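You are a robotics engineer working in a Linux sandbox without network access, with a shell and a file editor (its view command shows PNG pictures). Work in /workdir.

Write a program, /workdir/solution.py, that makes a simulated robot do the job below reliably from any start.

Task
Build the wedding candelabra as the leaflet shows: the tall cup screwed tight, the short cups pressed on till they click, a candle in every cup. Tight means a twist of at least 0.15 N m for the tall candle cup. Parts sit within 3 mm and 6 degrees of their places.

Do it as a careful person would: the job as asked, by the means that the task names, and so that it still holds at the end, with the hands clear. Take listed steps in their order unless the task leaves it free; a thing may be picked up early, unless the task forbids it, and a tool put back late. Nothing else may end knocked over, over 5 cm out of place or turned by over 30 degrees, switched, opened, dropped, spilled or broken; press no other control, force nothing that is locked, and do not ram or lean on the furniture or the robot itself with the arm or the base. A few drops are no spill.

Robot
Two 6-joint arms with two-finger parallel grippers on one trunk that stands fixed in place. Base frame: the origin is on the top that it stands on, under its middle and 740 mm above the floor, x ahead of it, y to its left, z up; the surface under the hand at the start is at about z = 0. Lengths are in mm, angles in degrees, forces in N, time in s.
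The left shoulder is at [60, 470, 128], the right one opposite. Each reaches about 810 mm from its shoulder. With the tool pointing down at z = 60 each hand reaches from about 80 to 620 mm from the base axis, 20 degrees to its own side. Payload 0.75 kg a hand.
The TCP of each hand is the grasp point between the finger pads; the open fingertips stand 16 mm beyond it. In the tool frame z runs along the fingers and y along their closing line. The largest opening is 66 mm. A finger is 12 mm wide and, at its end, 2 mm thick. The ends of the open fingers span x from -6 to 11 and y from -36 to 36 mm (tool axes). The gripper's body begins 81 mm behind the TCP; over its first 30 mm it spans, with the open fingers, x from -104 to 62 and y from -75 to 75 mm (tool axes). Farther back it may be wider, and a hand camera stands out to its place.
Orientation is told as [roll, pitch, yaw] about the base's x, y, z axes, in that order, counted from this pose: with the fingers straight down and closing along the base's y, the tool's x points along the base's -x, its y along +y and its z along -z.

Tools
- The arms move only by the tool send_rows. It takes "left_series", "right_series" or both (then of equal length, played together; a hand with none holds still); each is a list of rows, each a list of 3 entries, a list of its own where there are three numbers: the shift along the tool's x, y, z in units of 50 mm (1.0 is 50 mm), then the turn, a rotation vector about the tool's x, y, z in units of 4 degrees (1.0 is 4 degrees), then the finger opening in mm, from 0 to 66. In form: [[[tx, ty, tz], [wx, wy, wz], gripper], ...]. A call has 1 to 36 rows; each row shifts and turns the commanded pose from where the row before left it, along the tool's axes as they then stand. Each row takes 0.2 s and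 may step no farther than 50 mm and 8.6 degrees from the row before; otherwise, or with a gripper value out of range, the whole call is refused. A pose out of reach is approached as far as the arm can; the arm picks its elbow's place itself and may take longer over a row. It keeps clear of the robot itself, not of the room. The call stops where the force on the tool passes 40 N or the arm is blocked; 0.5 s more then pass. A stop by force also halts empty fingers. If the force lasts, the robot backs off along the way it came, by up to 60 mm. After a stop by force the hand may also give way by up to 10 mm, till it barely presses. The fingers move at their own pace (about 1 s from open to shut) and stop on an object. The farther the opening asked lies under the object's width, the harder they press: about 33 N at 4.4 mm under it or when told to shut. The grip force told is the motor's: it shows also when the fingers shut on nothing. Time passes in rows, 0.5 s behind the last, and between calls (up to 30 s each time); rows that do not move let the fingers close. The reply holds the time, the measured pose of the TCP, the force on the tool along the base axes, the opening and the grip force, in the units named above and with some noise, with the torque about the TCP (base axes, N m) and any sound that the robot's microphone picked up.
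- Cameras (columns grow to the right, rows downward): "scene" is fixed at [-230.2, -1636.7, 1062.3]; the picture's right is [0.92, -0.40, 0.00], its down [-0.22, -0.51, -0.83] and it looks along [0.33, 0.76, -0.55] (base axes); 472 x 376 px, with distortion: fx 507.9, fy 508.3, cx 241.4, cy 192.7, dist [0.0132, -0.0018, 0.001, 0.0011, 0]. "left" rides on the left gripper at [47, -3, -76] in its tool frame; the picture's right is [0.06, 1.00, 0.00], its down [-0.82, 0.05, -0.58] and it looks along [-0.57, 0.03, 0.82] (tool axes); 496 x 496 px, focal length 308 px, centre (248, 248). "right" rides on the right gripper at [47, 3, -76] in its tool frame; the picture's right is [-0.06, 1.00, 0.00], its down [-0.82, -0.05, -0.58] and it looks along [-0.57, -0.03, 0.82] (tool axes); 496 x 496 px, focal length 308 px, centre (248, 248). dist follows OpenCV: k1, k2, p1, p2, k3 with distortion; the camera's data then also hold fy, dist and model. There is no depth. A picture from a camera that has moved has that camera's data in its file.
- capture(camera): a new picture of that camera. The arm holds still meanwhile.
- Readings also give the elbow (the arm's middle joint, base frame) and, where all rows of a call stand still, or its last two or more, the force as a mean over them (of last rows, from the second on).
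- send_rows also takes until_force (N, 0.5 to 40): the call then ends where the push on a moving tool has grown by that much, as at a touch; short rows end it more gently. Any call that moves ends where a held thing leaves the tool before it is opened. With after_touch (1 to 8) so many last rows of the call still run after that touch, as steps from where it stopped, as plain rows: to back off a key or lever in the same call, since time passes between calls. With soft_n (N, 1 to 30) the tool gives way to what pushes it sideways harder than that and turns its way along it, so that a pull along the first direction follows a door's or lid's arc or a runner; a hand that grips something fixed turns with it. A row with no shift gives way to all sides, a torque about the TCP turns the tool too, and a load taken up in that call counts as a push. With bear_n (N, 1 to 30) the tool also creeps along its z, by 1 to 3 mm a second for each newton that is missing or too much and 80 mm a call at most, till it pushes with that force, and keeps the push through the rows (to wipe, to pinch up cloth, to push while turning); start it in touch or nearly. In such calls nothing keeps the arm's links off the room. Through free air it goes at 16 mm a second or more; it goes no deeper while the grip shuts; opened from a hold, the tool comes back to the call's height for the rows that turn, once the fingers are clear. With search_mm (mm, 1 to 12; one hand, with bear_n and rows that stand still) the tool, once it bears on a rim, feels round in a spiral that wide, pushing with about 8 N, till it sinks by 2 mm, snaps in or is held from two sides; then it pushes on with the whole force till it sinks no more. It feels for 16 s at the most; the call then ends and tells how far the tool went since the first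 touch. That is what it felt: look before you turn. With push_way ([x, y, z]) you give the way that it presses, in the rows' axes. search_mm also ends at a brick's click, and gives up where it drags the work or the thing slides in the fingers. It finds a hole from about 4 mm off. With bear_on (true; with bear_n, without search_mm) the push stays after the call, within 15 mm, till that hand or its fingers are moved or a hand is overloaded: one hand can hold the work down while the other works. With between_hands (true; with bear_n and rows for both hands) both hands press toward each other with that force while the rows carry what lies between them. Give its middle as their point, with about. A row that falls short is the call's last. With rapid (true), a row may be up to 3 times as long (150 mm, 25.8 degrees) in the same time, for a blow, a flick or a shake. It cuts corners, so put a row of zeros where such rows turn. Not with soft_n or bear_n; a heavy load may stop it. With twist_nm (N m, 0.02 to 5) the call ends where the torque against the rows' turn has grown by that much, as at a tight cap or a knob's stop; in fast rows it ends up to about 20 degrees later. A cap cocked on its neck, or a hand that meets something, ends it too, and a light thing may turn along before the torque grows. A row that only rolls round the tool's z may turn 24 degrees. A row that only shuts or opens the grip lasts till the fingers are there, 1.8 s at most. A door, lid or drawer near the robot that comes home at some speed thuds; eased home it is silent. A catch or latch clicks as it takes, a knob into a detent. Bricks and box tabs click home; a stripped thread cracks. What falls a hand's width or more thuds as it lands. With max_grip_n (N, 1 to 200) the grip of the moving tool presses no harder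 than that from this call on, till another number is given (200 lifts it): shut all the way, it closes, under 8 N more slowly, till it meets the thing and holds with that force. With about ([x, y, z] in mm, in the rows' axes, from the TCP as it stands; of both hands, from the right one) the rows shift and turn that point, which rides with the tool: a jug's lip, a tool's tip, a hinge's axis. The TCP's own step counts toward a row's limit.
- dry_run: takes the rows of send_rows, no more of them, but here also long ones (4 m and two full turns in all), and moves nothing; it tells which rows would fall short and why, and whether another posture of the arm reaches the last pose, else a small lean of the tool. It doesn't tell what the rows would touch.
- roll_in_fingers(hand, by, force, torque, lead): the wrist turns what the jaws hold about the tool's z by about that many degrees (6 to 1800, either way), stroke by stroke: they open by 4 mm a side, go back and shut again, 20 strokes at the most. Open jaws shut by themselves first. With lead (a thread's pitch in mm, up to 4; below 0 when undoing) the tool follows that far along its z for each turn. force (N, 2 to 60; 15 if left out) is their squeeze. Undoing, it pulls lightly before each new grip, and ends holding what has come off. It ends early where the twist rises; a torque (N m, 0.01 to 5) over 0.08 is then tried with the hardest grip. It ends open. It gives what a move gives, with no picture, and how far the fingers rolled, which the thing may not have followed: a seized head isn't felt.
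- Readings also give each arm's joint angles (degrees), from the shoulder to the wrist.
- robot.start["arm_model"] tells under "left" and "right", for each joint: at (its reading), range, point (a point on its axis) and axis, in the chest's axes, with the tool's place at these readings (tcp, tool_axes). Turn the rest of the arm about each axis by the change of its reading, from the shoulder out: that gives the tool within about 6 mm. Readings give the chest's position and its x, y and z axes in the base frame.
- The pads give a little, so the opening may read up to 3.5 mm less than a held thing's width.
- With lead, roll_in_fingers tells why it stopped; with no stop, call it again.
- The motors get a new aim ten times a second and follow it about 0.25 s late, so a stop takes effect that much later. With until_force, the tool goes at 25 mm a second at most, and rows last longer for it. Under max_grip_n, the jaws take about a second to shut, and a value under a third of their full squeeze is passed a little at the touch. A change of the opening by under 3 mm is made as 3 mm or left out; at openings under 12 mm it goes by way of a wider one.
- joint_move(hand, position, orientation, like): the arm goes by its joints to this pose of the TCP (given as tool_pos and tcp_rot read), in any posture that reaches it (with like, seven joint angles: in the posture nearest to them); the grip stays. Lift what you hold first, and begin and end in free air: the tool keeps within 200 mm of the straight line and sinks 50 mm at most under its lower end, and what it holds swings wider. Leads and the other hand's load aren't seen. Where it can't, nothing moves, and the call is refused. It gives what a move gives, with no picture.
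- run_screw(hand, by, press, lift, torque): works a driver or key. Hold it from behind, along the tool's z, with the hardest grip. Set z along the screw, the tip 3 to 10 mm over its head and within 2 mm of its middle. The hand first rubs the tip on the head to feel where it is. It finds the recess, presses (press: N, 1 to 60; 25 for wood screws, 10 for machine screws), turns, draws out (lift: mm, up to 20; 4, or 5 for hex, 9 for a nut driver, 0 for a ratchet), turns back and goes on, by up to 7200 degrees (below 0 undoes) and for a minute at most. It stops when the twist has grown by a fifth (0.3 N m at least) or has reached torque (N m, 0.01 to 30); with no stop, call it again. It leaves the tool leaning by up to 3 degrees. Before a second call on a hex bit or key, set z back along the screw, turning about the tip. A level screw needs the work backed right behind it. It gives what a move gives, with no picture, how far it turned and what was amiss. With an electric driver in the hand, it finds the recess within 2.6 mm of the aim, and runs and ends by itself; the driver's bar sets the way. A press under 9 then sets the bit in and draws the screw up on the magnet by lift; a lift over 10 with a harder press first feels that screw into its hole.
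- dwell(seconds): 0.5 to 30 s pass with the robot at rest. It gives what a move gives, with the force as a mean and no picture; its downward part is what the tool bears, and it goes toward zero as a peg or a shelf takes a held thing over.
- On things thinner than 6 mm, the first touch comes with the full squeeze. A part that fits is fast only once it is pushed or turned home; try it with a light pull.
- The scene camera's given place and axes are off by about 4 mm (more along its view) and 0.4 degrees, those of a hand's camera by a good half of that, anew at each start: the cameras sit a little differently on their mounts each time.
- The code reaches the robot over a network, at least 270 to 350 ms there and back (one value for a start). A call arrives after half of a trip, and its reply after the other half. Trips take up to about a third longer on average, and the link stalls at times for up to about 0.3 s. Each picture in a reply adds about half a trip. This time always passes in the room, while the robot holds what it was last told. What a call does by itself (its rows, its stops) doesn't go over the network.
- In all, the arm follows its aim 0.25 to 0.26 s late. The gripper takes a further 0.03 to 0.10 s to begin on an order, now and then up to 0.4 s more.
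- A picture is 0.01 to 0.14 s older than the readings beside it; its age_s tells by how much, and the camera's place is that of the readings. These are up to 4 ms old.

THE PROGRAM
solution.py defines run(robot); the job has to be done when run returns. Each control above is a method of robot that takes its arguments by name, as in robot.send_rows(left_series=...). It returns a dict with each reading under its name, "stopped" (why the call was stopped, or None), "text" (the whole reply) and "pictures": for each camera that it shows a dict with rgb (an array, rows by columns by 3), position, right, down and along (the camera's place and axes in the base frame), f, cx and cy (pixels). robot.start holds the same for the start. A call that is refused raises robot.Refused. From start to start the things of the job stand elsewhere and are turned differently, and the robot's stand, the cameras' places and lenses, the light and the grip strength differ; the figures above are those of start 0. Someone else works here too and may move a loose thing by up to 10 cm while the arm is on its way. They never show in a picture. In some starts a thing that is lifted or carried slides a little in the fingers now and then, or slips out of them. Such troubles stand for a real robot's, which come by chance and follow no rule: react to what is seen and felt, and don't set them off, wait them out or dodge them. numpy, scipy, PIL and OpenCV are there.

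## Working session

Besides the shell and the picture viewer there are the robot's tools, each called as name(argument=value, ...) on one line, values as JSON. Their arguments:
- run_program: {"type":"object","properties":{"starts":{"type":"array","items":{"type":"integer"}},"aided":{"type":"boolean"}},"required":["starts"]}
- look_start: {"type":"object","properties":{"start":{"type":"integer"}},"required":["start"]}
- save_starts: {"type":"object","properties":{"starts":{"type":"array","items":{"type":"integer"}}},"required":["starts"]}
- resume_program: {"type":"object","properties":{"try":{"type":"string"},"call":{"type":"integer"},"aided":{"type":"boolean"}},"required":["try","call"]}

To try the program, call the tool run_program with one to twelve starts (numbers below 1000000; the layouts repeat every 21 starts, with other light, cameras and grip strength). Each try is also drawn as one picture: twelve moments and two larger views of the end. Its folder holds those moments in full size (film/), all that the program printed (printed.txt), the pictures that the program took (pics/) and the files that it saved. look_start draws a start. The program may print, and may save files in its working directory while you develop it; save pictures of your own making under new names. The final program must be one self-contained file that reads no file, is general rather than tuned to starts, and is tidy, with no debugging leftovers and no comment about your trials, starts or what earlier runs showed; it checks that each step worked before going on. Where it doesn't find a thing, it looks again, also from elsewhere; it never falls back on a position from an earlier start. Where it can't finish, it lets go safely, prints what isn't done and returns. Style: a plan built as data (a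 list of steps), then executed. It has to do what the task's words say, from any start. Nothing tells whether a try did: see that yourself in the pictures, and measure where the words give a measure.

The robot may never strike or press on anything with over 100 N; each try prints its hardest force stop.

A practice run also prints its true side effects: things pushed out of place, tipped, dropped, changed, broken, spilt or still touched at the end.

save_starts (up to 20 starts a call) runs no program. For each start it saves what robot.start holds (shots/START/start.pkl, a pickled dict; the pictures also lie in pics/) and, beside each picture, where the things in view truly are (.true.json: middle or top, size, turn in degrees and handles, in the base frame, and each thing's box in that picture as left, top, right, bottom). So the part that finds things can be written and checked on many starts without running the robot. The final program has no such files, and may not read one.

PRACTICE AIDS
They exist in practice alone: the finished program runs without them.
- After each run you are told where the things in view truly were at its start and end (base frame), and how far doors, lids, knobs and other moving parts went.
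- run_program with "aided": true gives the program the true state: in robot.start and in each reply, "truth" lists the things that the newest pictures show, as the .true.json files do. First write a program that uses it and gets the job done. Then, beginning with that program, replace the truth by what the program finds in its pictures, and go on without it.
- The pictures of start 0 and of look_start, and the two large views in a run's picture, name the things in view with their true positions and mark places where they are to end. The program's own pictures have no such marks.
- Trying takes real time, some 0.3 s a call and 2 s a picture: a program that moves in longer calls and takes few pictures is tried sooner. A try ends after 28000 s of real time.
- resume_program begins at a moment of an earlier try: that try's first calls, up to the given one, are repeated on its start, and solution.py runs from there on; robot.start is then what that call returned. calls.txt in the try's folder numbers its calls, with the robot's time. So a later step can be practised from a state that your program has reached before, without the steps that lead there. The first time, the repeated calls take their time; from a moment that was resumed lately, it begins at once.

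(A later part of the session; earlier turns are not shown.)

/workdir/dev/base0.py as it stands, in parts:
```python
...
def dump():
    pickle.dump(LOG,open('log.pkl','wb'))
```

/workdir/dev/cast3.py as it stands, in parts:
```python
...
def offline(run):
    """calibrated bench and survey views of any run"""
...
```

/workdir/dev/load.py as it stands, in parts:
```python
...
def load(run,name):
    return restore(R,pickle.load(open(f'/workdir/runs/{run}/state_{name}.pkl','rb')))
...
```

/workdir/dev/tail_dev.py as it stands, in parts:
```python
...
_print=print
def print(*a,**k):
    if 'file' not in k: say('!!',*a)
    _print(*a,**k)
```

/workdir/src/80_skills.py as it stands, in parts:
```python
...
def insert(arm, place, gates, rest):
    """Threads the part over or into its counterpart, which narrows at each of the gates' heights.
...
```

run_program(starts=[122,138,139,140,141,142,143,144,145,146,149,150])

```text
start 122: the program ran to its end; ended at 1933 s after 1179 calls; force stops 0; side effects: none; picture: runs/047_start122/film.png
truly, at the start (base frame, mm): marble plinth middle [378.0, -120.0, 58.0], turned -87.0 degrees; rose ring middle [445.0, -312.0, 19.0], turned -91.0 degrees; candelabra column middle [191.0, -476.0, 28.0], turned 98.0 degrees; candelabra crosspiece middle [235.0, -310.0, 18.0], turned -71.0 degrees; drip dish middle [239.0, 64.0, 7.0], turned -91.0 degrees; drip dish middle [56.0, 152.0, 7.0], turned 116.0 degrees; drip dish middle [317.0, 4.0, 7.0], turned 156.0 degrees; drip dish middle [336.0, 104.0, 7.0], turned 102.0 degrees; dinner candle middle [428.0, 45.0, 63.0], turned -86.0 degrees; dinner candle middle [424.0, 95.0, 63.0], turned -86.0 degrees; dinner candle middle [420.0, 145.0, 63.0], turned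 -86.0 degrees; dinner candle middle [417.0, 195.0, 63.0], turned -86.0 degrees; tall candle cup middle [325.0, -518.0, 30.0], turned -113.0 degrees; short candle cup middle [131.0, 4.0, 20.0], turned 78.0 degrees; short candle cup middle [254.0, -82.0, 20.0], turned 127.0 degrees; short candle cup middle [166.0, 92.0, 20.0], turned -132.0 degrees
truly, at the end (base frame, mm): marble plinth middle [378.0, -121.0, 58.0], turned -89.0 degrees; rose ring middle [379.0, -121.0, 43.0], turned -89.0 degrees; candelabra column middle [379.0, -121.0, 62.0], turned 170.0 degrees; candelabra crosspiece middle [378.0, -121.0, 108.0], turned -89.0 degrees; drip dish middle [464.0, -119.0, 118.0], turned -151.0 degrees; drip dish middle [380.0, -206.0, 118.0], turned 60.0 degrees; drip dish middle [294.0, -122.0, 118.0], turned -144.0 degrees; drip dish middle [377.0, -35.0, 118.0], turned 95.0 degrees; dinner candle middle [293.0, -123.0, 189.0], turned -45.0 degrees; dinner candle middle [378.0, -122.0, 198.0], turned -124.0 degrees; dinner candle middle [380.0, -207.0, 189.0], turned -85.0 degrees; dinner candle middle [376.0, -36.0, 189.0], turned -105.0 degrees; dinner candle middle [463.0, -119.0, 189.0], turned -175.0 degrees; tall candle cup middle [378.0, -121.0, 135.0], turned -75.0 degrees; short candle cup middle [380.0, -206.0, 136.0], turned 39.0 degrees; short candle cup middle [463.0, -120.0, 136.0], turned 99.0 degrees
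left short cup: the short cup is not where it was

start 138: the program ran to its end; ended at 1847 s after 1180 calls; force stops 0; side effects: none; picture: runs/047_start138/film.png
truly, at the start (base frame, mm): marble plinth middle [334.0, -128.0, 58.0], turned -92.0 degrees; rose ring middle [455.0, -315.0, 19.0], turned -90.0 degrees; candelabra column middle [309.0, -503.0, 28.0], turned 49.0 degrees; candelabra crosspiece middle [273.0, -319.0, 18.0], turned -47.0 degrees; drip dish middle [264.0, 105.0, 7.0], turned -21.0 degrees; drip dish middle [131.0, -7.0, 7.0], turned 145.0 degrees; drip dish middle [552.0, 168.0, 7.0], turned 33.0 degrees; drip dish middle [292.0, 217.0, 7.0], turned 39.0 degrees; dinner candle middle [445.0, -5.0, 63.0], turned -90.0 degrees; dinner candle middle [445.0, 45.0, 63.0], turned -90.0 degrees; dinner candle middle [445.0, 95.0, 63.0], turned -90.0 degrees; dinner candle middle [445.0, 145.0, 63.0], turned -90.0 degrees; dinner candle middle [445.0, 195.0, 63.0], turned -90.0 degrees; tall candle cup middle [496.0, -448.0, 30.0], turned -114.0 degrees; short candle cup middle [218.0, -35.0, 20.0], turned -113.0 degrees; short candle cup middle [302.0, 18.0, 20.0], turned 93.0 degrees
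truly, at the end (base frame, mm): marble plinth middle [334.0, -129.0, 58.0], turned -92.0 degrees; rose ring middle [335.0, -128.0, 43.0], turned -93.0 degrees; candelabra column middle [334.0, -129.0, 62.0], turned 118.0 degrees; candelabra crosspiece middle [334.0, -129.0, 108.0], turned -2.0 degrees; drip dish middle [331.0, -214.0, 118.0], turned -43.0 degrees; drip dish middle [337.0, -44.0, 118.0], turned 112.0 degrees; drip dish middle [249.0, -127.0, 118.0], turned 60.0 degrees; drip dish middle [419.0, -132.0, 118.0], turned -13.0 degrees; dinner candle middle [419.0, -132.0, 189.0], turned -93.0 degrees; dinner candle middle [337.0, -45.0, 189.0], turned -103.0 degrees; dinner candle middle [333.0, -129.0, 198.0], turned -112.0 degrees; dinner candle middle [248.0, -127.0, 189.0], turned -123.0 degrees; dinner candle middle [330.0, -214.0, 189.0], turned -165.0 degrees; tall candle cup middle [334.0, -129.0, 135.0], turned -91.0 degrees; short candle cup middle [249.0, -127.0, 136.0], turned -111.0 degrees; short candle cup middle [336.0, -44.0, 136.0], turned 81.0 degrees
rose ring: the rose ring is not where it was

start 139: the program ran to its end; ended at 4177 s after 2817 calls; force stops 0; side effects: none; picture: runs/047_start139/film.png
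truly, at the start (base frame, mm): marble plinth middle [360.0, -130.0, 58.0], turned -90.0 degrees; rose ring middle [455.0, -315.0, 19.0], turned -90.0 degrees; candelabra column middle [250.0, -21.0, 28.0], turned -169.0 degrees; candelabra crosspiece middle [283.0, -317.0, 18.0], turned -42.0 degrees; drip dish middle [239.0, 61.0, 7.0], turned 44.0 degrees; drip dish middle [240.0, 200.0, 7.0], turned -113.0 degrees; drip dish middle [352.0, 101.0, 7.0], turned 29.0 degrees; drip dish middle [479.0, -99.0, 7.0], turned -15.0 degrees; dinner candle middle [451.0, -5.0, 63.0], turned -99.0 degrees; dinner candle middle [459.0, 44.0, 63.0], turned -99.0 degrees; dinner candle middle [467.0, 93.0, 63.0], turned -99.0 degrees; dinner candle middle [476.0, 143.0, 63.0], turned -99.0 degrees; dinner candle middle [484.0, 192.0, 63.0], turned -99.0 degrees; tall candle cup middle [351.0, -533.0, 30.0], turned 130.0 degrees; short candle cup middle [330.0, -17.0, 20.0], turned -4.0 degrees; short candle cup middle [380.0, -20.0, 20.0], turned -174.0 degrees
truly, at the end (base frame, mm): marble plinth middle [360.0, -132.0, 58.0], turned -90.0 degrees; rose ring middle [360.0, -130.0, 43.0], turned -90.0 degrees; candelabra column middle [360.0, -131.0, 62.0], turned -170.0 degrees; candelabra crosspiece middle [359.0, -132.0, 108.0], turned 0.0 degrees; drip dish middle [360.0, -46.0, 118.0], turned 34.0 degrees; drip dish middle [275.0, -131.0, 118.0], turned -145.0 degrees; drip dish middle [359.0, -217.0, 118.0], turned 19.0 degrees; drip dish middle [445.0, -132.0, 118.0], turned -26.0 degrees; dinner candle middle [360.0, -47.0, 189.0], turned -110.0 degrees; dinner candle middle [444.0, -131.0, 189.0], turned -139.0 degrees; dinner candle middle [326.0, -306.0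, 10.0], turned -67.0 degrees; dinner candle middle [359.0, -216.0, 189.0], turned 53.0 degrees; dinner candle middle [360.0, -132.0, 198.0], turned -163.0 degrees; tall candle cup middle [360.0, -132.0, 135.0], turned 166.0 degrees; short candle cup middle [444.0, -132.0, 136.0], turned -104.0 degrees; short candle cup middle [360.0, -47.0, 136.0], turned -173.0 degrees
right candle: the left arm stopped short: stopped in row 5 (left hand): the held thing left the tool; the commanded pose is now the measured one
right candle: the candle does not go in
right candle: the candle does not go in
right candle: the candle meets nothing in its place
right candle: the candle is not where it was
right candle: the candle is not where it was
near candle: no candle is to be seen
near candle: no hand can bring a candle to its place
near candle: the candle is not where it was
near candle: no hand can bring a candle to its place
near candle: the candle is not where it was
near candle: the candle is not where it was
near candle: the candle is not where it was
Giving up: the near candle cannot be put in its place. Not done: near candle.

start 140: the program ran to its end; ended at 1962 s after 1221 calls; force stops 0; side effects: none; picture: runs/047_start140/film.png
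truly, at the start (base frame, mm): marble plinth middle [369.0, -125.0, 58.0], turned -90.0 degrees; rose ring middle [455.0, -315.0, 19.0], turned -90.0 degrees; candelabra column middle [289.0, -522.0, 28.0], turned 82.0 degrees; candelabra crosspiece middle [265.0, -317.0, 18.0], turned -41.0 degrees; drip dish middle [133.0, -41.0, 7.0], turned -80.0 degrees; drip dish middle [87.0, 76.0, 7.0], turned 157.0 degrees; drip dish middle [297.0, 83.0, 7.0], turned -155.0 degrees; drip dish middle [225.0, 196.0, 7.0], turned 140.0 degrees; dinner candle middle [421.0, -11.0, 63.0], turned -97.0 degrees; dinner candle middle [427.0, 39.0, 63.0], turned -97.0 degrees; dinner candle middle [433.0, 88.0, 63.0], turned -97.0 degrees; dinner candle middle [438.0, 138.0, 63.0], turned -97.0 degrees; dinner candle middle [444.0, 188.0, 63.0], turned -97.0 degrees; tall candle cup middle [347.0, -508.0, 30.0], turned -59.0 degrees; short candle cup middle [239.0, -36.0, 20.0], turned -162.0 degrees; short candle cup middle [246.0, -139.0, 20.0], turned -155.0 degrees
truly, at the end (base frame, mm): marble plinth middle [368.0, -130.0, 58.0], turned -93.0 degrees; rose ring middle [369.0, -129.0, 43.0], turned -94.0 degrees; candelabra column middle [368.0, -129.0, 62.0], turned 154.0 degrees; candelabra crosspiece middle [368.0, -130.0, 108.0], turned -3.0 degrees; drip dish middle [452.0, -134.0, 118.0], turned -125.0 degrees; drip dish middle [364.0, -214.0, 118.0], turned 44.0 degrees; drip dish middle [372.0, -45.0, 118.0], turned -179.0 degrees; drip dish middle [282.0, -125.0, 118.0], turned 118.0 degrees; dinner candle middle [453.0, -134.0, 189.0], turned -108.0 degrees; dinner candle middle [283.0, -126.0, 189.0], turned -123.0 degrees; dinner candle middle [364.0,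 -215.0, 189.0], turned -151.0 degrees; dinner candle middle [368.0, -130.0, 198.0], turned -140.0 degrees; dinner candle middle [372.0, -45.0, 189.0], turned -129.0 degrees; tall candle cup middle [368.0, -130.0, 135.0], turned -45.0 degrees; short candle cup middle [283.0, -125.0, 136.0], turned 173.0 degrees; short candle cup middle [372.0, -45.0, 136.0], turned -169.0 degrees

start 141: the program ran to its end; ended at 2059 s after 1258 calls; force stops 0; side effects: none; picture: runs/047_start141/film.png
truly, at the start (base frame, mm): marble plinth middle [353.0, -116.0, 58.0], turned -88.0 degrees; rose ring middle [455.0, -315.0, 19.0], turned -90.0 degrees; candelabra column middle [440.0, -437.0, 28.0], turned 9.0 degrees; candelabra crosspiece middle [266.0, -325.0, 18.0], turned -43.0 degrees; drip dish middle [199.0, 142.0, 7.0], turned -140.0 degrees; drip dish middle [159.0, -3.0, 7.0], turned 28.0 degrees; drip dish middle [178.0, -102.0, 7.0], turned -6.0 degrees; drip dish middle [554.0, 162.0, 7.0], turned 103.0 degrees; dinner candle middle [445.0, -5.0, 63.0], turned -90.0 degrees; dinner candle middle [445.0, 45.0, 63.0], turned -90.0 degrees; dinner candle middle [445.0, 95.0, 63.0], turned -90.0 degrees; dinner candle middle [445.0, 145.0, 63.0], turned -90.0 degrees; dinner candle middle [445.0, 195.0, 63.0], turned -90.0 degrees; tall candle cup middle [379.0, -501.0, 30.0], turned 114.0 degrees; short candle cup middle [292.0, 34.0, 20.0], turned 80.0 degrees; short candle cup middle [477.0, -176.0, 20.0], turned 136.0 degrees
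truly, at the end (base frame, mm): marble plinth middle [353.0, -117.0, 58.0], turned -89.0 degrees; rose ring middle [353.0, -115.0, 43.0], turned -89.0 degrees; candelabra column middle [353.0, -116.0, 62.0], turned 81.0 degrees; candelabra crosspiece middle [352.0, -117.0, 108.0], turned 1.0 degrees; drip dish middle [355.0, -202.0, 118.0], turned -170.0 degrees; drip dish middle [438.0, -115.0, 118.0], turned -8.0 degrees; drip dish middle [350.0, -32.0, 118.0], turned -16.0 degrees; drip dish middle [267.0, -120.0, 118.0], turned 138.0 degrees; dinner candle middle [267.0, -119.0, 189.0], turned -97.0 degrees; dinner candle middle [355.0, -202.0, 189.0], turned -137.0 degrees; dinner candle middle [353.0, -117.0, 198.0], turned -138.0 degrees; dinner candle middle [350.0, -33.0, 189.0], turned -108.0 degrees; dinner candle middle [437.0, -115.0, 189.0], turned -157.0 degrees; tall candle cup middle [353.0, -117.0, 135.0], turned 150.0 degrees; short candle cup middle [355.0, -202.0, 136.0], turned 114.0 degrees; short candle cup middle [437.0, -115.0, 136.0], turned 148.0 degrees

start 142: the program ran to its end; ended at 1948 s after 1229 calls; force stops 0; side effects: none; picture: runs/047_start142/film.png
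truly, at the start (base frame, mm): marble plinth middle [349.0, -121.0, 58.0], turned -86.0 degrees; rose ring middle [455.0, -315.0, 19.0], turned -90.0 degrees; candelabra column middle [467.0, -529.0, 28.0], turned 106.0 degrees; candelabra crosspiece middle [263.0, -304.0, 18.0], turned -20.0 degrees; drip dish middle [158.0, -77.0, 7.0], turned -119.0 degrees; drip dish middle [139.0, 222.0, 7.0], turned -110.0 degrees; drip dish middle [581.0, 176.0, 7.0], turned -66.0 degrees; drip dish middle [252.0, 50.0, 7.0], turned 118.0 degrees; dinner candle middle [418.0, 22.0, 63.0], turned -68.0 degrees; dinner candle middle [400.0, 68.0, 63.0], turned -68.0 degrees; dinner candle middle [382.0, 115.0, 63.0], turned -68.0 degrees; dinner candle middle [363.0, 161.0, 63.0], turned -68.0 degrees; dinner candle middle [345.0, 208.0, 63.0], turned -68.0 degrees; tall candle cup middle [258.0, -497.0, 30.0], turned 45.0 degrees; short candle cup middle [232.0, -139.0, 20.0], turned 40.0 degrees; short candle cup middle [484.0, -134.0, 20.0], turned -115.0 degrees
truly, at the end (base frame, mm): marble plinth middle [349.0, -123.0, 58.0], turned -88.0 degrees; rose ring middle [350.0, -122.0, 43.0], turned -89.0 degrees; candelabra column middle [350.0, -123.0, 62.0], turned -172.0 degrees; candelabra crosspiece middle [349.0, -123.0, 108.0], turned 2.0 degrees; drip dish middle [346.0, -38.0, 118.0], turned -137.0 degrees; drip dish middle [352.0, -208.0, 118.0], turned -149.0 degrees; drip dish middle [264.0, -125.0, 118.0], turned -85.0 degrees; drip dish middle [433.0, -120.0, 118.0], turned 90.0 degrees; dinner candle middle [265.0, -125.0, 189.0], turned -96.0 degrees; dinner candle middle [352.0, -208.0, 189.0], turned -136.0 degrees; dinner candle middle [350.0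, -124.0, 198.0], turned -125.0 degrees; dinner candle middle [347.0, -38.0, 189.0], turned -86.0 degrees; dinner candle middle [435.0, -120.0, 189.0], turned -156.0 degrees; tall candle cup middle [349.0, -123.0, 135.0], turned 85.0 degrees; short candle cup middle [346.0, -38.0, 136.0], turned 58.0 degrees; short candle cup middle [352.0, -208.0, 136.0], turned -111.0 degrees

start 143: the program ran to its end; ended at 1883 s after 1150 calls; force stops 0; side effects: none; picture: runs/047_start143/film.png
truly, at the start (base frame, mm): marble plinth middle [378.0, -120.0, 58.0], turned -87.0 degrees; rose ring middle [445.0, -312.0, 19.0], turned -91.0 degrees; candelabra column middle [191.0, -476.0, 28.0], turned 98.0 degrees; candelabra crosspiece middle [235.0, -310.0, 18.0], turned -71.0 degrees; drip dish middle [239.0, 64.0, 7.0], turned -91.0 degrees; drip dish middle [56.0, 152.0, 7.0], turned 116.0 degrees; drip dish middle [317.0, 4.0, 7.0], turned 156.0 degrees; drip dish middle [336.0, 104.0, 7.0], turned 102.0 degrees; dinner candle middle [432.0, -5.0, 63.0], turned -86.0 degrees; dinner candle middle [428.0, 45.0, 63.0], turned -86.0 degrees; dinner candle middle [424.0, 95.0, 63.0], turned -86.0 degrees; dinner candle middle [420.0, 145.0, 63.0], turned -86.0 degrees; dinner candle middle [417.0, 195.0, 63.0], turned -86.0 degrees; tall candle cup middle [325.0, -518.0, 30.0], turned -113.0 degrees; short candle cup middle [131.0, 4.0, 20.0], turned 78.0 degrees; short candle cup middle [254.0, -82.0, 20.0], turned 127.0 degrees
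truly, at the end (base frame, mm): marble plinth middle [378.0, -120.0, 58.0], turned -87.0 degrees; rose ring middle [380.0, -120.0, 43.0], turned -87.0 degrees; candelabra column middle [379.0, -120.0, 62.0], turned 125.0 degrees; candelabra crosspiece middle [379.0, -119.0, 108.0], turned -86.0 degrees; drip dish middle [464.0, -114.0, 118.0], turned -148.0 degrees; drip dish middle [384.0, -204.0, 118.0], turned 60.0 degrees; drip dish middle [294.0, -125.0, 118.0], turned -130.0 degrees; drip dish middle [373.0, -35.0, 118.0], turned 96.0 degrees; dinner candle middle [293.0, -125.0, 189.0], turned -61.0 degrees; dinner candle middle [378.0, -120.0, 198.0], turned -122.0 degrees; dinner candle middle [384.0, -205.0, 189.0], turned -82.0 degrees; dinner candle middle [373.0, -35.0, 189.0], turned -102.0 degrees; dinner candle middle [464.0, -115.0, 189.0], turned -163.0 degrees; tall candle cup middle [378.0, -120.0, 135.0], turned -73.0 degrees; short candle cup middle [294.0, -125.0, 136.0], turned 52.0 degrees; short candle cup middle [373.0, -35.0, 136.0], turned 112.0 degrees

start 144: the program ran to its end; ended at 2106 s after 1270 calls; force stops 0; side effects: none; picture: runs/047_start144/film.png
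truly, at the start (base frame, mm): marble plinth middle [325.0, -140.0, 58.0], turned -98.0 degrees; rose ring middle [345.0, -340.0, 19.0], turned -88.0 degrees; candelabra column middle [444.0, -490.0, 28.0], turned -156.0 degrees; candelabra crosspiece middle [105.0, -251.0, 18.0], turned -102.0 degrees; drip dish middle [222.0, 92.0, 7.0], turned 7.0 degrees; drip dish middle [33.0, 155.0, 7.0], turned 44.0 degrees; drip dish middle [484.0, 158.0, 7.0], turned -80.0 degrees; drip dish middle [193.0, 189.0, 7.0], turned 95.0 degrees; dinner candle middle [361.0, 1.0, 63.0], turned -97.0 degrees; dinner candle middle [367.0, 50.0, 63.0], turned -97.0 degrees; dinner candle middle [373.0, 100.0, 63.0], turned -97.0 degrees; dinner candle middle [379.0, 150.0, 63.0], turned -97.0 degrees; dinner candle middle [385.0, 199.0, 63.0], turned -97.0 degrees; tall candle cup middle [433.0, -119.0, 30.0], turned -155.0 degrees; short candle cup middle [102.0, -77.0, 20.0], turned 41.0 degrees; short candle cup middle [261.0, -13.0, 20.0], turned 179.0 degrees
truly, at the end (base frame, mm): marble plinth middle [326.0, -140.0, 58.0], turned -98.0 degrees; rose ring middle [327.0, -140.0, 43.0], turned -98.0 degrees; candelabra column middle [326.0, -140.0, 62.0], turned -93.0 degrees; candelabra crosspiece middle [326.0, -140.0, 108.0], turned -97.0 degrees; drip dish middle [411.0, -150.0, 118.0], turned -20.0 degrees; drip dish middle [337.0, -55.0, 118.0], turned 88.0 degrees; drip dish middle [241.0, -128.0, 118.0], turned -48.0 degrees; drip dish middle [315.0, -223.0, 118.0], turned 58.0 degrees; dinner candle middle [241.0, -129.0, 189.0], turned -104.0 degrees; dinner candle middle [315.0, -224.0, 189.0], turned -166.0 degrees; dinner candle middle [326.0, -140.0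, 198.0], turned -161.0 degrees; dinner candle middle [337.0, -56.0, 189.0], turned -115.0 degrees; dinner candle middle [411.0, -151.0, 189.0], turned -154.0 degrees; tall candle cup middle [326.0, -140.0, 135.0], turned -167.0 degrees; short candle cup middle [411.0, -151.0, 136.0], turned 5.0 degrees; short candle cup middle [242.0, -129.0, 136.0], turned -120.0 degrees
crosspiece: the right arm stopped short: stopped in row 7 (right hand): the held thing left the tool; the commanded pose is now the measured one

start 145: the program ran to its end; ended at 1639 s after 1050 calls; force stops 0; side effects: none; picture: runs/047_start145/film.png
truly, at the start (base frame, mm): marble plinth middle [359.0, -322.0, 58.0], turned -91.0 degrees; rose ring middle [455.0, -515.0, 19.0], turned -90.0 degrees; candelabra column middle [504.0, -658.0, 28.0], turned -44.0 degrees; candelabra crosspiece middle [258.0, -537.0, 18.0], turned -52.0 degrees; drip dish middle [79.0, -126.0, 7.0], turned 137.0 degrees; drip dish middle [186.0, -178.0, 7.0], turned 112.0 degrees; drip dish middle [375.0, -182.0, 7.0], turned -84.0 degrees; drip dish middle [361.0, 0.0, 7.0], turned -80.0 degrees; dinner candle middle [463.0, -182.0, 63.0], turned -86.0 degrees; dinner candle middle [460.0, -132.0, 63.0], turned -86.0 degrees; dinner candle middle [456.0, -82.0, 63.0], turned -86.0 degrees; dinner candle middle [452.0, -32.0, 63.0], turned -86.0 degrees; dinner candle middle [449.0, 18.0, 63.0], turned -86.0 degrees; tall candle cup middle [178.0, -731.0, 30.0], turned -124.0 degrees; short candle cup middle [224.0, -266.0, 20.0], turned 27.0 degrees; short candle cup middle [462.0, -274.0, 20.0], turned -53.0 degrees
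truly, at the end (base frame, mm): marble plinth middle [360.0, -322.0, 58.0], turned -91.0 degrees; rose ring middle [362.0, -322.0, 43.0], turned -91.0 degrees; candelabra column middle [361.0, -322.0, 62.0], turned 4.0 degrees; candelabra crosspiece middle [361.0, -321.0, 108.0], turned -1.0 degrees; drip dish middle [362.0, -237.0, 118.0], turned 84.0 degrees; drip dish middle [359.0, -407.0, 118.0], turned 99.0 degrees; drip dish middle [446.0, -323.0, 118.0], turned -101.0 degrees; drip dish middle [276.0, -320.0, 118.0], turned -100.0 degrees; dinner candle middle [445.0, -323.0, 189.0], turned -128.0 degrees; dinner candle middle [362.0, -236.0, 189.0], turned -97.0 degrees; dinner candle middle [361.0, -323.0, 198.0], turned -109.0 degrees; dinner candle middle [359.0, -406.0, 189.0], turned -118.0 degrees; dinner candle middle [276.0, -321.0, 189.0], turned -98.0 degrees; tall candle cup middle [360.0, -322.0, 135.0], turned -51.0 degrees; short candle cup middle [446.0, -323.0, 136.0], turned -7.0 degrees; short candle cup middle [362.0, -237.0, 136.0], turned -34.0 degrees

start 146: the program ran to its end; ended at 2024 s after 1243 calls; force stops 0; side effects: none; picture: runs/047_start146/film.png
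truly, at the start (base frame, mm): marble plinth middle [360.0, -130.0, 58.0], turned -90.0 degrees; rose ring middle [455.0, -315.0, 19.0], turned -90.0 degrees; candelabra column middle [433.0, -469.0, 28.0], turned -123.0 degrees; candelabra crosspiece middle [260.0, -324.0, 18.0], turned -64.0 degrees; drip dish middle [143.0, -30.0, 7.0], turned -114.0 degrees; drip dish middle [245.0, -33.0, 7.0], turned 89.0 degrees; drip dish middle [601.0, 159.0, 7.0], turned 23.0 degrees; drip dish middle [329.0, 170.0, 7.0], turned 109.0 degrees; dinner candle middle [445.0, -5.0, 63.0], turned -90.0 degrees; dinner candle middle [445.0, 45.0, 63.0], turned -90.0 degrees; dinner candle middle [445.0, 95.0, 63.0], turned -90.0 degrees; dinner candle middle [445.0, 145.0, 63.0], turned -90.0 degrees; dinner candle middle [445.0, 195.0, 63.0], turned -90.0 degrees; tall candle cup middle [289.0, -529.0, 30.0], turned 78.0 degrees; short candle cup middle [230.0, -131.0, 20.0], turned 123.0 degrees; short candle cup middle [313.0, 13.0, 20.0], turned 28.0 degrees
truly, at the end (base frame, mm): marble plinth middle [361.0, -128.0, 58.0], turned -91.0 degrees; rose ring middle [362.0, -128.0, 43.0], turned -91.0 degrees; candelabra column middle [362.0, -128.0, 62.0], turned -103.0 degrees; candelabra crosspiece middle [361.0, -128.0, 108.0], turned -90.0 degrees; drip dish middle [447.0, -128.0, 118.0], turned -154.0 degrees; drip dish middle [361.0, -44.0, 118.0], turned 122.0 degrees; drip dish middle [276.0, -128.0, 118.0], turned 12.0 degrees; drip dish middle [361.0, -213.0, 118.0], turned 90.0 degrees; dinner candle middle [276.0, -128.0, 189.0], turned -101.0 degrees; dinner candle middle [361.0, -213.0, 189.0], turned -159.0 degrees; dinner candle middle [361.0, -128.0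, 198.0], turned -161.0 degrees; dinner candle middle [362.0, -43.0, 189.0], turned -110.0 degrees; dinner candle middle [446.0, -129.0, 189.0], turned -171.0 degrees; tall candle cup middle [361.0, -128.0, 135.0], turned -10.0 degrees; short candle cup middle [361.0, -43.0, 136.0], turned 116.0 degrees; short candle cup middle [276.0, -128.0, 136.0], turned 77.0 degrees

start 149: the program ran to its end; ended at 1822 s after 1138 calls; force stops 0; side effects: none; picture: runs/047_start149/film.png
truly, at the start (base frame, mm): marble plinth middle [361.0, -117.0, 58.0], turned -91.0 degrees; rose ring middle [447.0, -305.0, 19.0], turned -90.0 degrees; candelabra column middle [420.0, -439.0, 28.0], turned 94.0 degrees; candelabra crosspiece middle [234.0, -333.0, 18.0], turned -14.0 degrees; drip dish middle [143.0, -21.0, 7.0], turned -138.0 degrees; drip dish middle [162.0, 118.0, 7.0], turned -74.0 degrees; drip dish middle [230.0, -125.0, 7.0], turned -10.0 degrees; drip dish middle [358.0, 191.0, 7.0], turned -90.0 degrees; dinner candle middle [476.0, -3.0, 63.0], turned -90.0 degrees; dinner candle middle [476.0, 47.0, 63.0], turned -90.0 degrees; dinner candle middle [476.0, 97.0, 63.0], turned -90.0 degrees; dinner candle middle [475.0, 147.0, 63.0], turned -90.0 degrees; dinner candle middle [475.0, 197.0, 63.0], turned -90.0 degrees; tall candle cup middle [338.0, -531.0, 30.0], turned 150.0 degrees; short candle cup middle [215.0, -53.0, 20.0], turned -179.0 degrees; short candle cup middle [489.0, -147.0, 20.0], turned -26.0 degrees
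truly, at the end (base frame, mm): marble plinth middle [360.0, -118.0, 58.0], turned -91.0 degrees; rose ring middle [359.0, -116.0, 43.0], turned -92.0 degrees; candelabra column middle [360.0, -117.0, 62.0], turned 144.0 degrees; candelabra crosspiece middle [359.0, -117.0, 108.0], turned -1.0 degrees; drip dish middle [357.0, -203.0, 118.0], turned 170.0 degrees; drip dish middle [362.0, -32.0, 118.0], turned -75.0 degrees; drip dish middle [445.0, -119.0, 118.0], turned 1.0 degrees; drip dish middle [274.0, -115.0, 118.0], turned -142.0 degrees; dinner candle middle [445.0, -119.0, 189.0], turned -93.0 degrees; dinner candle middle [362.0, -32.0, 189.0], turned -92.0 degrees; dinner candle middle [359.0, -117.0, 198.0], turned -112.0 degrees; dinner candle middle [274.0, -115.0, 189.0], turned -122.0 degrees; dinner candle middle [357.0, -203.0, 189.0], turned -160.0 degrees; tall candle cup middle [360.0, -118.0, 135.0], turned -174.0 degrees; short candle cup middle [274.0, -115.0, 136.0], turned -130.0 degrees; short candle cup middle [444.0, -119.0, 136.0], turned -24.0 degrees

start 150: the program ran to its end; ended at 1826 s after 1163 calls; force stops 0; side effects: none; picture: runs/047_start150/film.png
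truly, at the start (base frame, mm): marble plinth middle [339.0, -169.0, 58.0], turned -85.0 degrees; rose ring middle [455.0, -365.0, 19.0], turned -90.0 degrees; candelabra column middle [441.0, -568.0, 28.0], turned 160.0 degrees; candelabra crosspiece middle [256.0, -388.0, 18.0], turned -32.0 degrees; drip dish middle [112.0, -135.0, 7.0], turned 36.0 degrees; drip dish middle [217.0, 73.0, 7.0], turned -164.0 degrees; drip dish middle [281.0, -37.0, 7.0], turned -80.0 degrees; drip dish middle [548.0, 99.0, 7.0], turned -76.0 degrees; dinner candle middle [421.0, -38.0, 63.0], turned -74.0 degrees; dinner candle middle [407.0, 10.0, 63.0], turned -74.0 degrees; dinner candle middle [393.0, 58.0, 63.0], turned -74.0 degrees; dinner candle middle [379.0, 106.0, 63.0], turned -74.0 degrees; dinner candle middle [365.0, 154.0, 63.0], turned -74.0 degrees; tall candle cup middle [180.0, -574.0, 30.0], turned 151.0 degrees; short candle cup middle [91.0, -210.0, 20.0], turned -56.0 degrees; short candle cup middle [486.0, -206.0, 20.0], turned -70.0 degrees
truly, at the end (base frame, mm): marble plinth middle [339.0, -170.0, 58.0], turned -86.0 degrees; rose ring middle [341.0, -170.0, 43.0], turned -87.0 degrees; candelabra column middle [340.0, -169.0, 62.0], turned -115.0 degrees; candelabra crosspiece middle [339.0, -170.0, 108.0], turned 4.0 degrees; drip dish middle [423.0, -163.0, 118.0], turned 0.0 degrees; drip dish middle [332.0, -85.0, 118.0], turned 162.0 degrees; drip dish middle [346.0, -254.0, 118.0], turned -18.0 degrees; drip dish middle [255.0, -176.0, 118.0], turned -153.0 degrees; dinner candle middle [423.0, -163.0, 189.0], turned -129.0 degrees; dinner candle middle [332.0, -85.0, 189.0], turned -101.0 degrees; dinner candle middle [339.0, -169.0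, 198.0], turned -68.0 degrees; dinner candle middle [346.0, -255.0, 189.0], turned -97.0 degrees; dinner candle middle [254.0, -177.0, 189.0], turned -66.0 degrees; tall candle cup middle [339.0, -170.0, 135.0], turned -142.0 degrees; short candle cup middle [424.0, -163.0, 136.0], turned -100.0 degrees; short candle cup middle [346.0, -255.0, 136.0], turned -125.0 degrees
```

View /workdir/runs/047_start139/film.png

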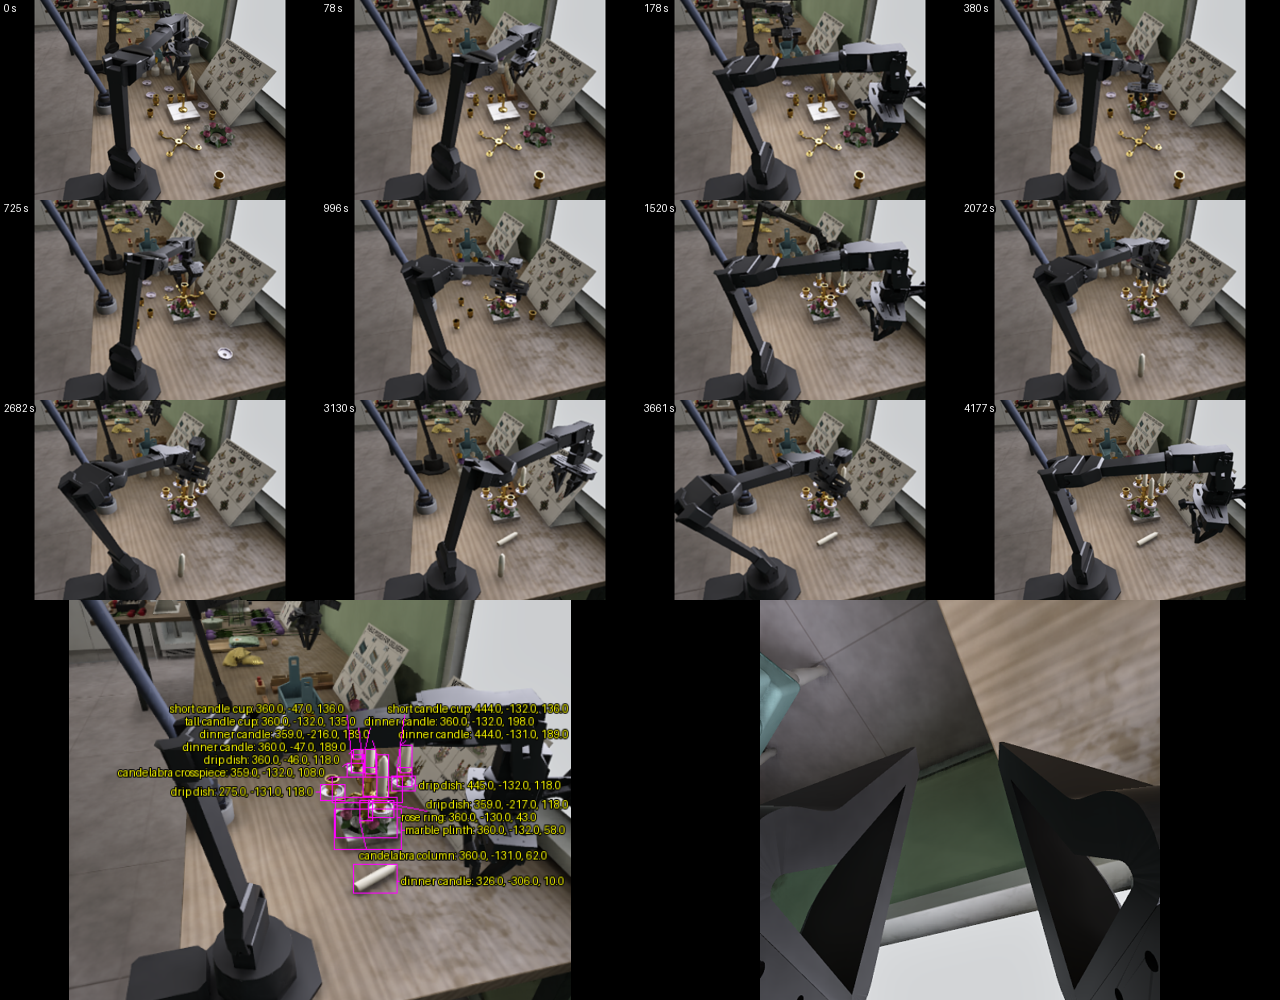

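```bash
cd /workdir && cat src/70* && grep -n -i "left the tool\|stopped" runs/047_start139/calls.txt | head; ls runs/047_start139/pics | wc -l
```

```text
# ---------------------------------------------------------------- choosing grips

PAD = 3.5       # the middle of the finger pads lies this far along the tool's x
FIRM = 40
SQUEEZE = {RING: 25, COLUMN: FIRM, CROSSPIECE: FIRM, TALL_CUP: FIRM, DISH: 20, SHORT_CUP: FIRM, CANDLE: 20}
# the tilts at which a part can be held, the best one first
TILTS = {RING: (15, 0, 30), COLUMN: (15, 0, 30, 45), CROSSPIECE: (10, 0, 20), TALL_CUP: (0, 15, 30, 45),
         DISH: (15, 0, 30, 42), SHORT_CUP: (10, 0, 20, 30, 45), CANDLE: (30, 15, 22, 38, 45)}
BACKWARD = (-15, -25)       # further tilts, to fetch a part from beside an arm's foot
# tilts from the axis of a part that lies: to set it on its foot, and to lay it elsewhere
RIGHTING = (45, 52, 60, -45, -52)
ACROSS = tuple(sign * tilt for sign in (1, -1) for tilt in range(50, 131, 16))


@dataclass
class Move:
    """How one arm takes a thing and sets it down."""
    thing: Thing
    arm: Arm
    grip: np.ndarray        # the tool's pose in the thing's frame
    spin: np.ndarray        # the turn about its own axis after which the grip applies to it as it lies
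    place: np.ndarray
    cost: float


def opening_for(shape):
    return shape.width + 12


def release_for(shape):
    return shape.width + (5 if shape is RING else 9)


def lift_for(shape):
    return 50 if shape is CANDLE else 40


def hover_for(shape):
    """How far over its grip the hand is well clear of a part."""
    return shape.height - shape.grip_height + 35


def grips_on(thing, tilts):
    """Tool poses in the part's frame, each with a cost."""
    def grip(hold, tilt):
        return hold @ shift(z=shape.grip_height) @ tool_axes(0, tilt) @ shift(0 if shape is TALL_CUP else -PAD)

    def off_table(tilt):
        """How far the fingers have to stay back from a part that lies."""
        angle = np.radians(tilt)
        return 16 - (shape.width / 2 - 1.5 - 8 * abs(np.cos(angle))) / abs(np.sin(angle))

    shape = thing.shape
    if thing.lies:
        hold = shift(z=-18 * (shape is CANDLE))
        return [(grip(hold, tilt) @ shift(z=-off_table(tilt)), 0) for tilt in tilts]
    if shape is RING:
        holds = [turn("z", rose) @ shift(ROSES[0, 0]) @ turn("z", yaw) for rose in (0, 45) for yaw in (90, 270)]
    else:
        holds = [turn("z", 45 * (shape is CROSSPIECE))]
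    return [(grip(hold, tilt), ((tilt - tilts[0]) / 22) ** 2) for hold in holds for tilt in tilts]


def spins_of(shape):
    return turn("z", np.arange(0, 360, shape.period or 10.0))


def hardship(bench, arm, poses, lift, gap, things, bulk=()):
    """What it costs to work in each of these tool poses and to rise from it; endless where that can't be done."""
    costs = np.full(len(poses), np.inf)
    level = abs(poses[:, 2, 1]) < 0.15
    possible = level & arm.reaches(poses) & arm.reaches(shift(z=lift) @ poses) & arm.clears_foot(poses)
    if possible.any():
        poses = poses[possible]
        room = bench.room(arm, poses, gap, things, bulk=bulk)
        _, _, elbow, roll, wrist, spin = np.degrees(arm.joints_for(shift(z=lift) @ poses)).T
        strain = ((roll / 50) ** 2 + (spin / 70) ** 2 + (np.maximum(54 - elbow, 0) / 8) ** 2
                  + (np.maximum(28 - wrist, 0) / 10) ** 2)
        for failed in arm.failed:
            strain += 6 * (norm((poses - failed)[:, :3] @ (50, 50, 50, 1)) < 25)
        tightness = (np.maximum(15 - room, 0) / 5) ** 2
        costs[possible] = np.where((room > 1.5) & (abs(spin) < 115), strain + tightness, np.inf)
    return costs


def taking_costs(bench, arm, thing, grip, bulk):
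    """What it costs to take a thing with this grip, for each of its spins."""
    shape = thing.shape
    poses = thing.pose @ spins_of(shape) @ grip
    costs = hardship(bench, arm, poses, lift_for(shape), opening_for(shape), bench.standing(thing), bulk)
    return np.where(arm.reaches(shift(z=hover_for(shape)) @ poses), costs, np.inf)


def plan_move(bench, thing, place, entry, sides, tilts=None, bulk=()):
    """The best way for one arm to bring the thing to a place, into which it sinks by entry; None if there is none.

    The thing must also be free to be taken from among the further bulk given.
    """
    shape, others, spins, moves = thing.shape, bench.standing(thing), spins_of(thing.shape), []
    for side, (grip, cost) in product(sides, grips_on(thing, tilts or TILTS[shape])):
        arm = bench.arms[side]
        taking = taking_costs(bench, arm, thing, grip, bulk)
        if taking.min() < np.inf:
            setting = hardship(bench, arm, place @ spins @ grip, entry + 25, release_for(shape),
                               bench.beside(place, thing), bulk)
            cost += side == "left"
            moves += [Move(thing, arm, grip, spins[i], place @ spins[j], cost + taking[i] + setting[j])
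                      for i in np.argsort(taking)[:2] for j in np.argsort(setting)[:2]]
    for move in sorted(moves, key=lambda move: move.cost)[:8]:
        start = shift(z=lift_for(shape)) @ thing.pose @ move.spin @ move.grip
        goal = shift(z=entry + 20) @ move.place @ move.grip
        carried = Thing(shape, inv(move.grip))
        if move.cost < np.inf and bench.route(move.arm, start, goal, shape.width, others, carried, least=4):
            return move
    return None


def cheapest(moves):
    return min(filter(None, moves), key=lambda move: move.cost, default=None)


def plan_via(bench, thing, stops, tilts, onward):
    """The best move to one of the stops, counting the further move that onward() finds from there."""
    source, moves = thing.pose, []
    for stop in stops:
        first = plan_move(bench, thing, stop, 0, SHOULDER, tilts)
        thing.pose = stop
        second = first and onward()
        thing.pose = source
        if second:
            first.cost += second.cost
            moves.append(first)
    return cheapest(moves)


def plan_relay(bench, thing, place, entry, tilts=None, bulk=()):
    """The best way to bring the thing to a free spot, from which the right arm can take it on to its place."""
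    far_left = thing.xy[1] > bench.plinth.xy[1] + 90
    spots = bench.free_spots(thing.shape, (210, -30) if far_left else (270, bench.plinth.xy[1] - 200), bulk)
    return plan_via(bench, thing, spots, TILTS[thing.shape] + BACKWARD,
                    lambda: plan_move(bench, thing, place, entry, ["right"], tilts, bulk))


def plan_righting(bench, thing):
    """The best way to set a part that lies on its foot; failing that, to lay it so that this can be done."""
    def righting():
        return cheapest(plan_move(bench, thing, spot, 0, SHOULDER, RIGHTING) for spot in spots)

    spots = [spot for y in (-560, -200, 100) for spot in bench.free_spots(thing.shape, (280, y), most=4)]
    stops = [spot @ turn("z", yaw) @ thing.shape.on_side() for spot in spots[::2] for yaw in range(0, 360, 90)]
    return righting() or plan_via(bench, thing, stops, ACROSS, righting)


def easiest_turn(bench, arm, place, entry):
    """The place, turned about its axis to suit the way the arm holds the part; None if no turn will do."""
    shape = arm.held.shape
    places = place @ spins_of(shape)
    costs = hardship(bench, arm, places @ inv(arm.held.pose), entry + 15, release_for(shape), bench.beside(place))
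    return places[costs.argmin()] if costs.min() < np.inf else None
998
```

```bash
cd /workdir && cat > /tmp/m.py <<'E'
import cv2,glob,json,sys,numpy as np
run='047_start139'
C=[(int(l.split()[0]),float(l.split()[1])) for l in open(f'runs/{run}/calls.txt') if 'capture' in l]
P=sorted((f for f in glob.glob(f'runs/{run}/pics/*.png') if '/000_' not in f),key=lambda f:int(f.split('/')[-1].split('_')[0]))
L=[]
for (n,t),f in zip(C,P):
    j=json.load(open(f[:-4]+'.json'));L.append((n,t,f,np.array(j['position']),np.array(j['along'])))
if __name__=='__main__':
    lo,hi,zmax=map(float,sys.argv[1:4]);S=[x for x in L if lo<=x[1]<=hi and x[3][2]<zmax];print(len(S))
    S=S[::max(1,-(-len(S)//24))];ims=[]
    for n,t,f,p,a in S:
        im=cv2.resize(cv2.imread(f),(280,280),interpolation=cv2.INTER_AREA);cv2.putText(im,f'{n} {t:.0f}s {f.split("_")[-1][0]} {p.round().astype(int)}',(2,272),0,.42,(0,255,255),1);ims.append(im)
    ims+=[ims[0]*0]*(-len(ims)%6);cv2.imwrite('view/strip.png',np.vstack([np.hstack(ims[i:i+6]) for i in range(0,len(ims),6)]))
E
python3 /tmp/m.py 1640 3000 345
```

```text
47
```

View /workdir/view/strip.png

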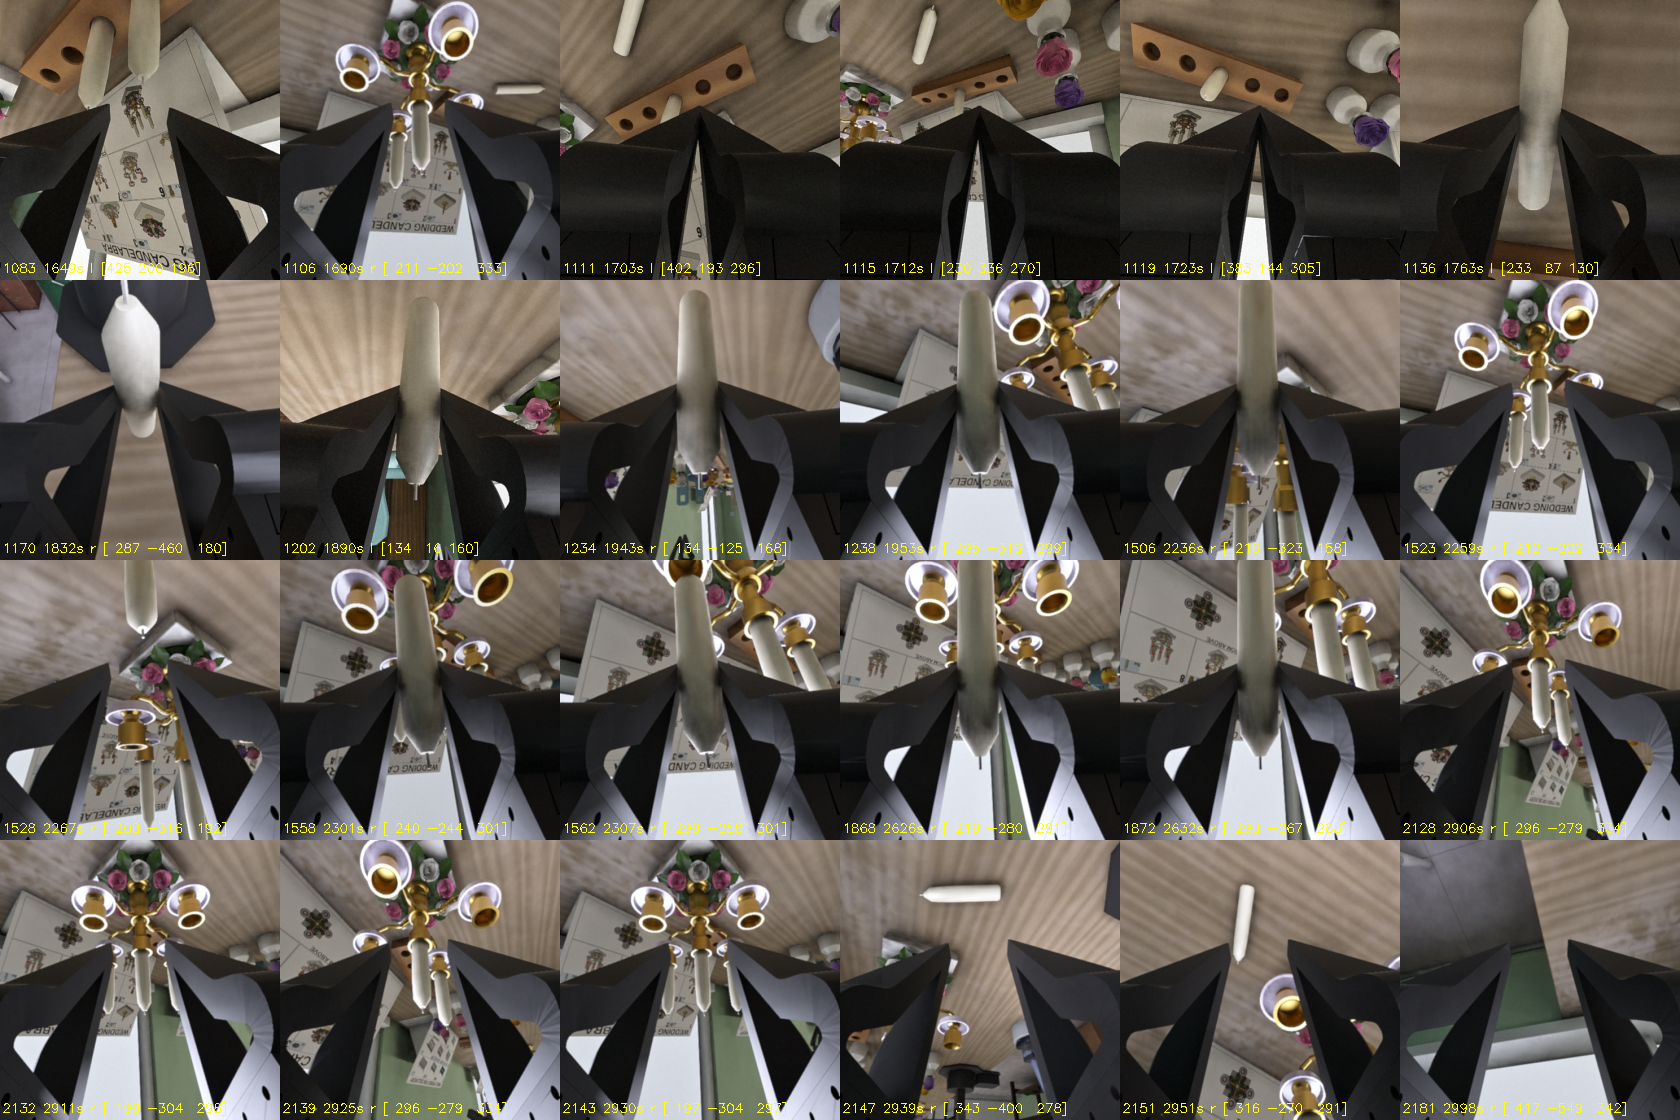

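```bash
cd /workdir && cat > dev/l139.py <<'E'
import sys
sys.path.insert(0,'/workdir/dev');sys.path.insert(0,'/tmp'); from cast3 import *
from load import _print
from m import L
run='047_start139'
b,V=offline(run)
for n,t,f,p,a in L:
    if t>2900 and (p[2]<240): _print(n,t,f[-13:],p,a*100)
pickle.dump({k:(a.errors,a.cast) for k,a in b.arms.items()},open('/tmp/e139.pkl','wb'))
E
time python3 dev/l139.py; python3 /tmp/m.py 2935 4200 245
```

```text
2135 2916.8 209_right.png [ 232.2 -340.4  190.2] [ 72.5  53.4 -43.4]
2209 3052.3 284_right.png [ 442.8 -239.6  197.4] [ 87.1  25.3 -42.2]
2324 3288.2 400_right.png [ 225.4 -460.8  231.0] [ 32.3  -6.9 -94.4]
2340 3309.0 417_right.png [ 271.6 -350.2  197.8] [ 32.9  12.3 -93.6]
2357 3331.5 434_right.png [ 227.5 -376.5  191.1] [ 80.8  40.2 -43.0]
2369 3346.4 446_right.png [ 230.4 -369.2  174.4] [ 81.3  40.4 -41.9]
2535 3632.4 613_right.png [ 455.4 -193.1  205.4] [ 76.6 -34.3 -54.4]
2672 3893.8 752_right.png [ 459.4 -257.8  208.2] [ 67.8  49.2 -54.5]
2743 4028.7 823_right.png [ 499.4 -159.1  211.1] [ 19.4 -74.5 -63.8]
2814 4165.6 895_right.png [ 499.0 -280.1  215.1] [ 18.9  73.9 -64.6]
9
real	0m29.257s
user	0m30.808s
sys	0m0.251s
```

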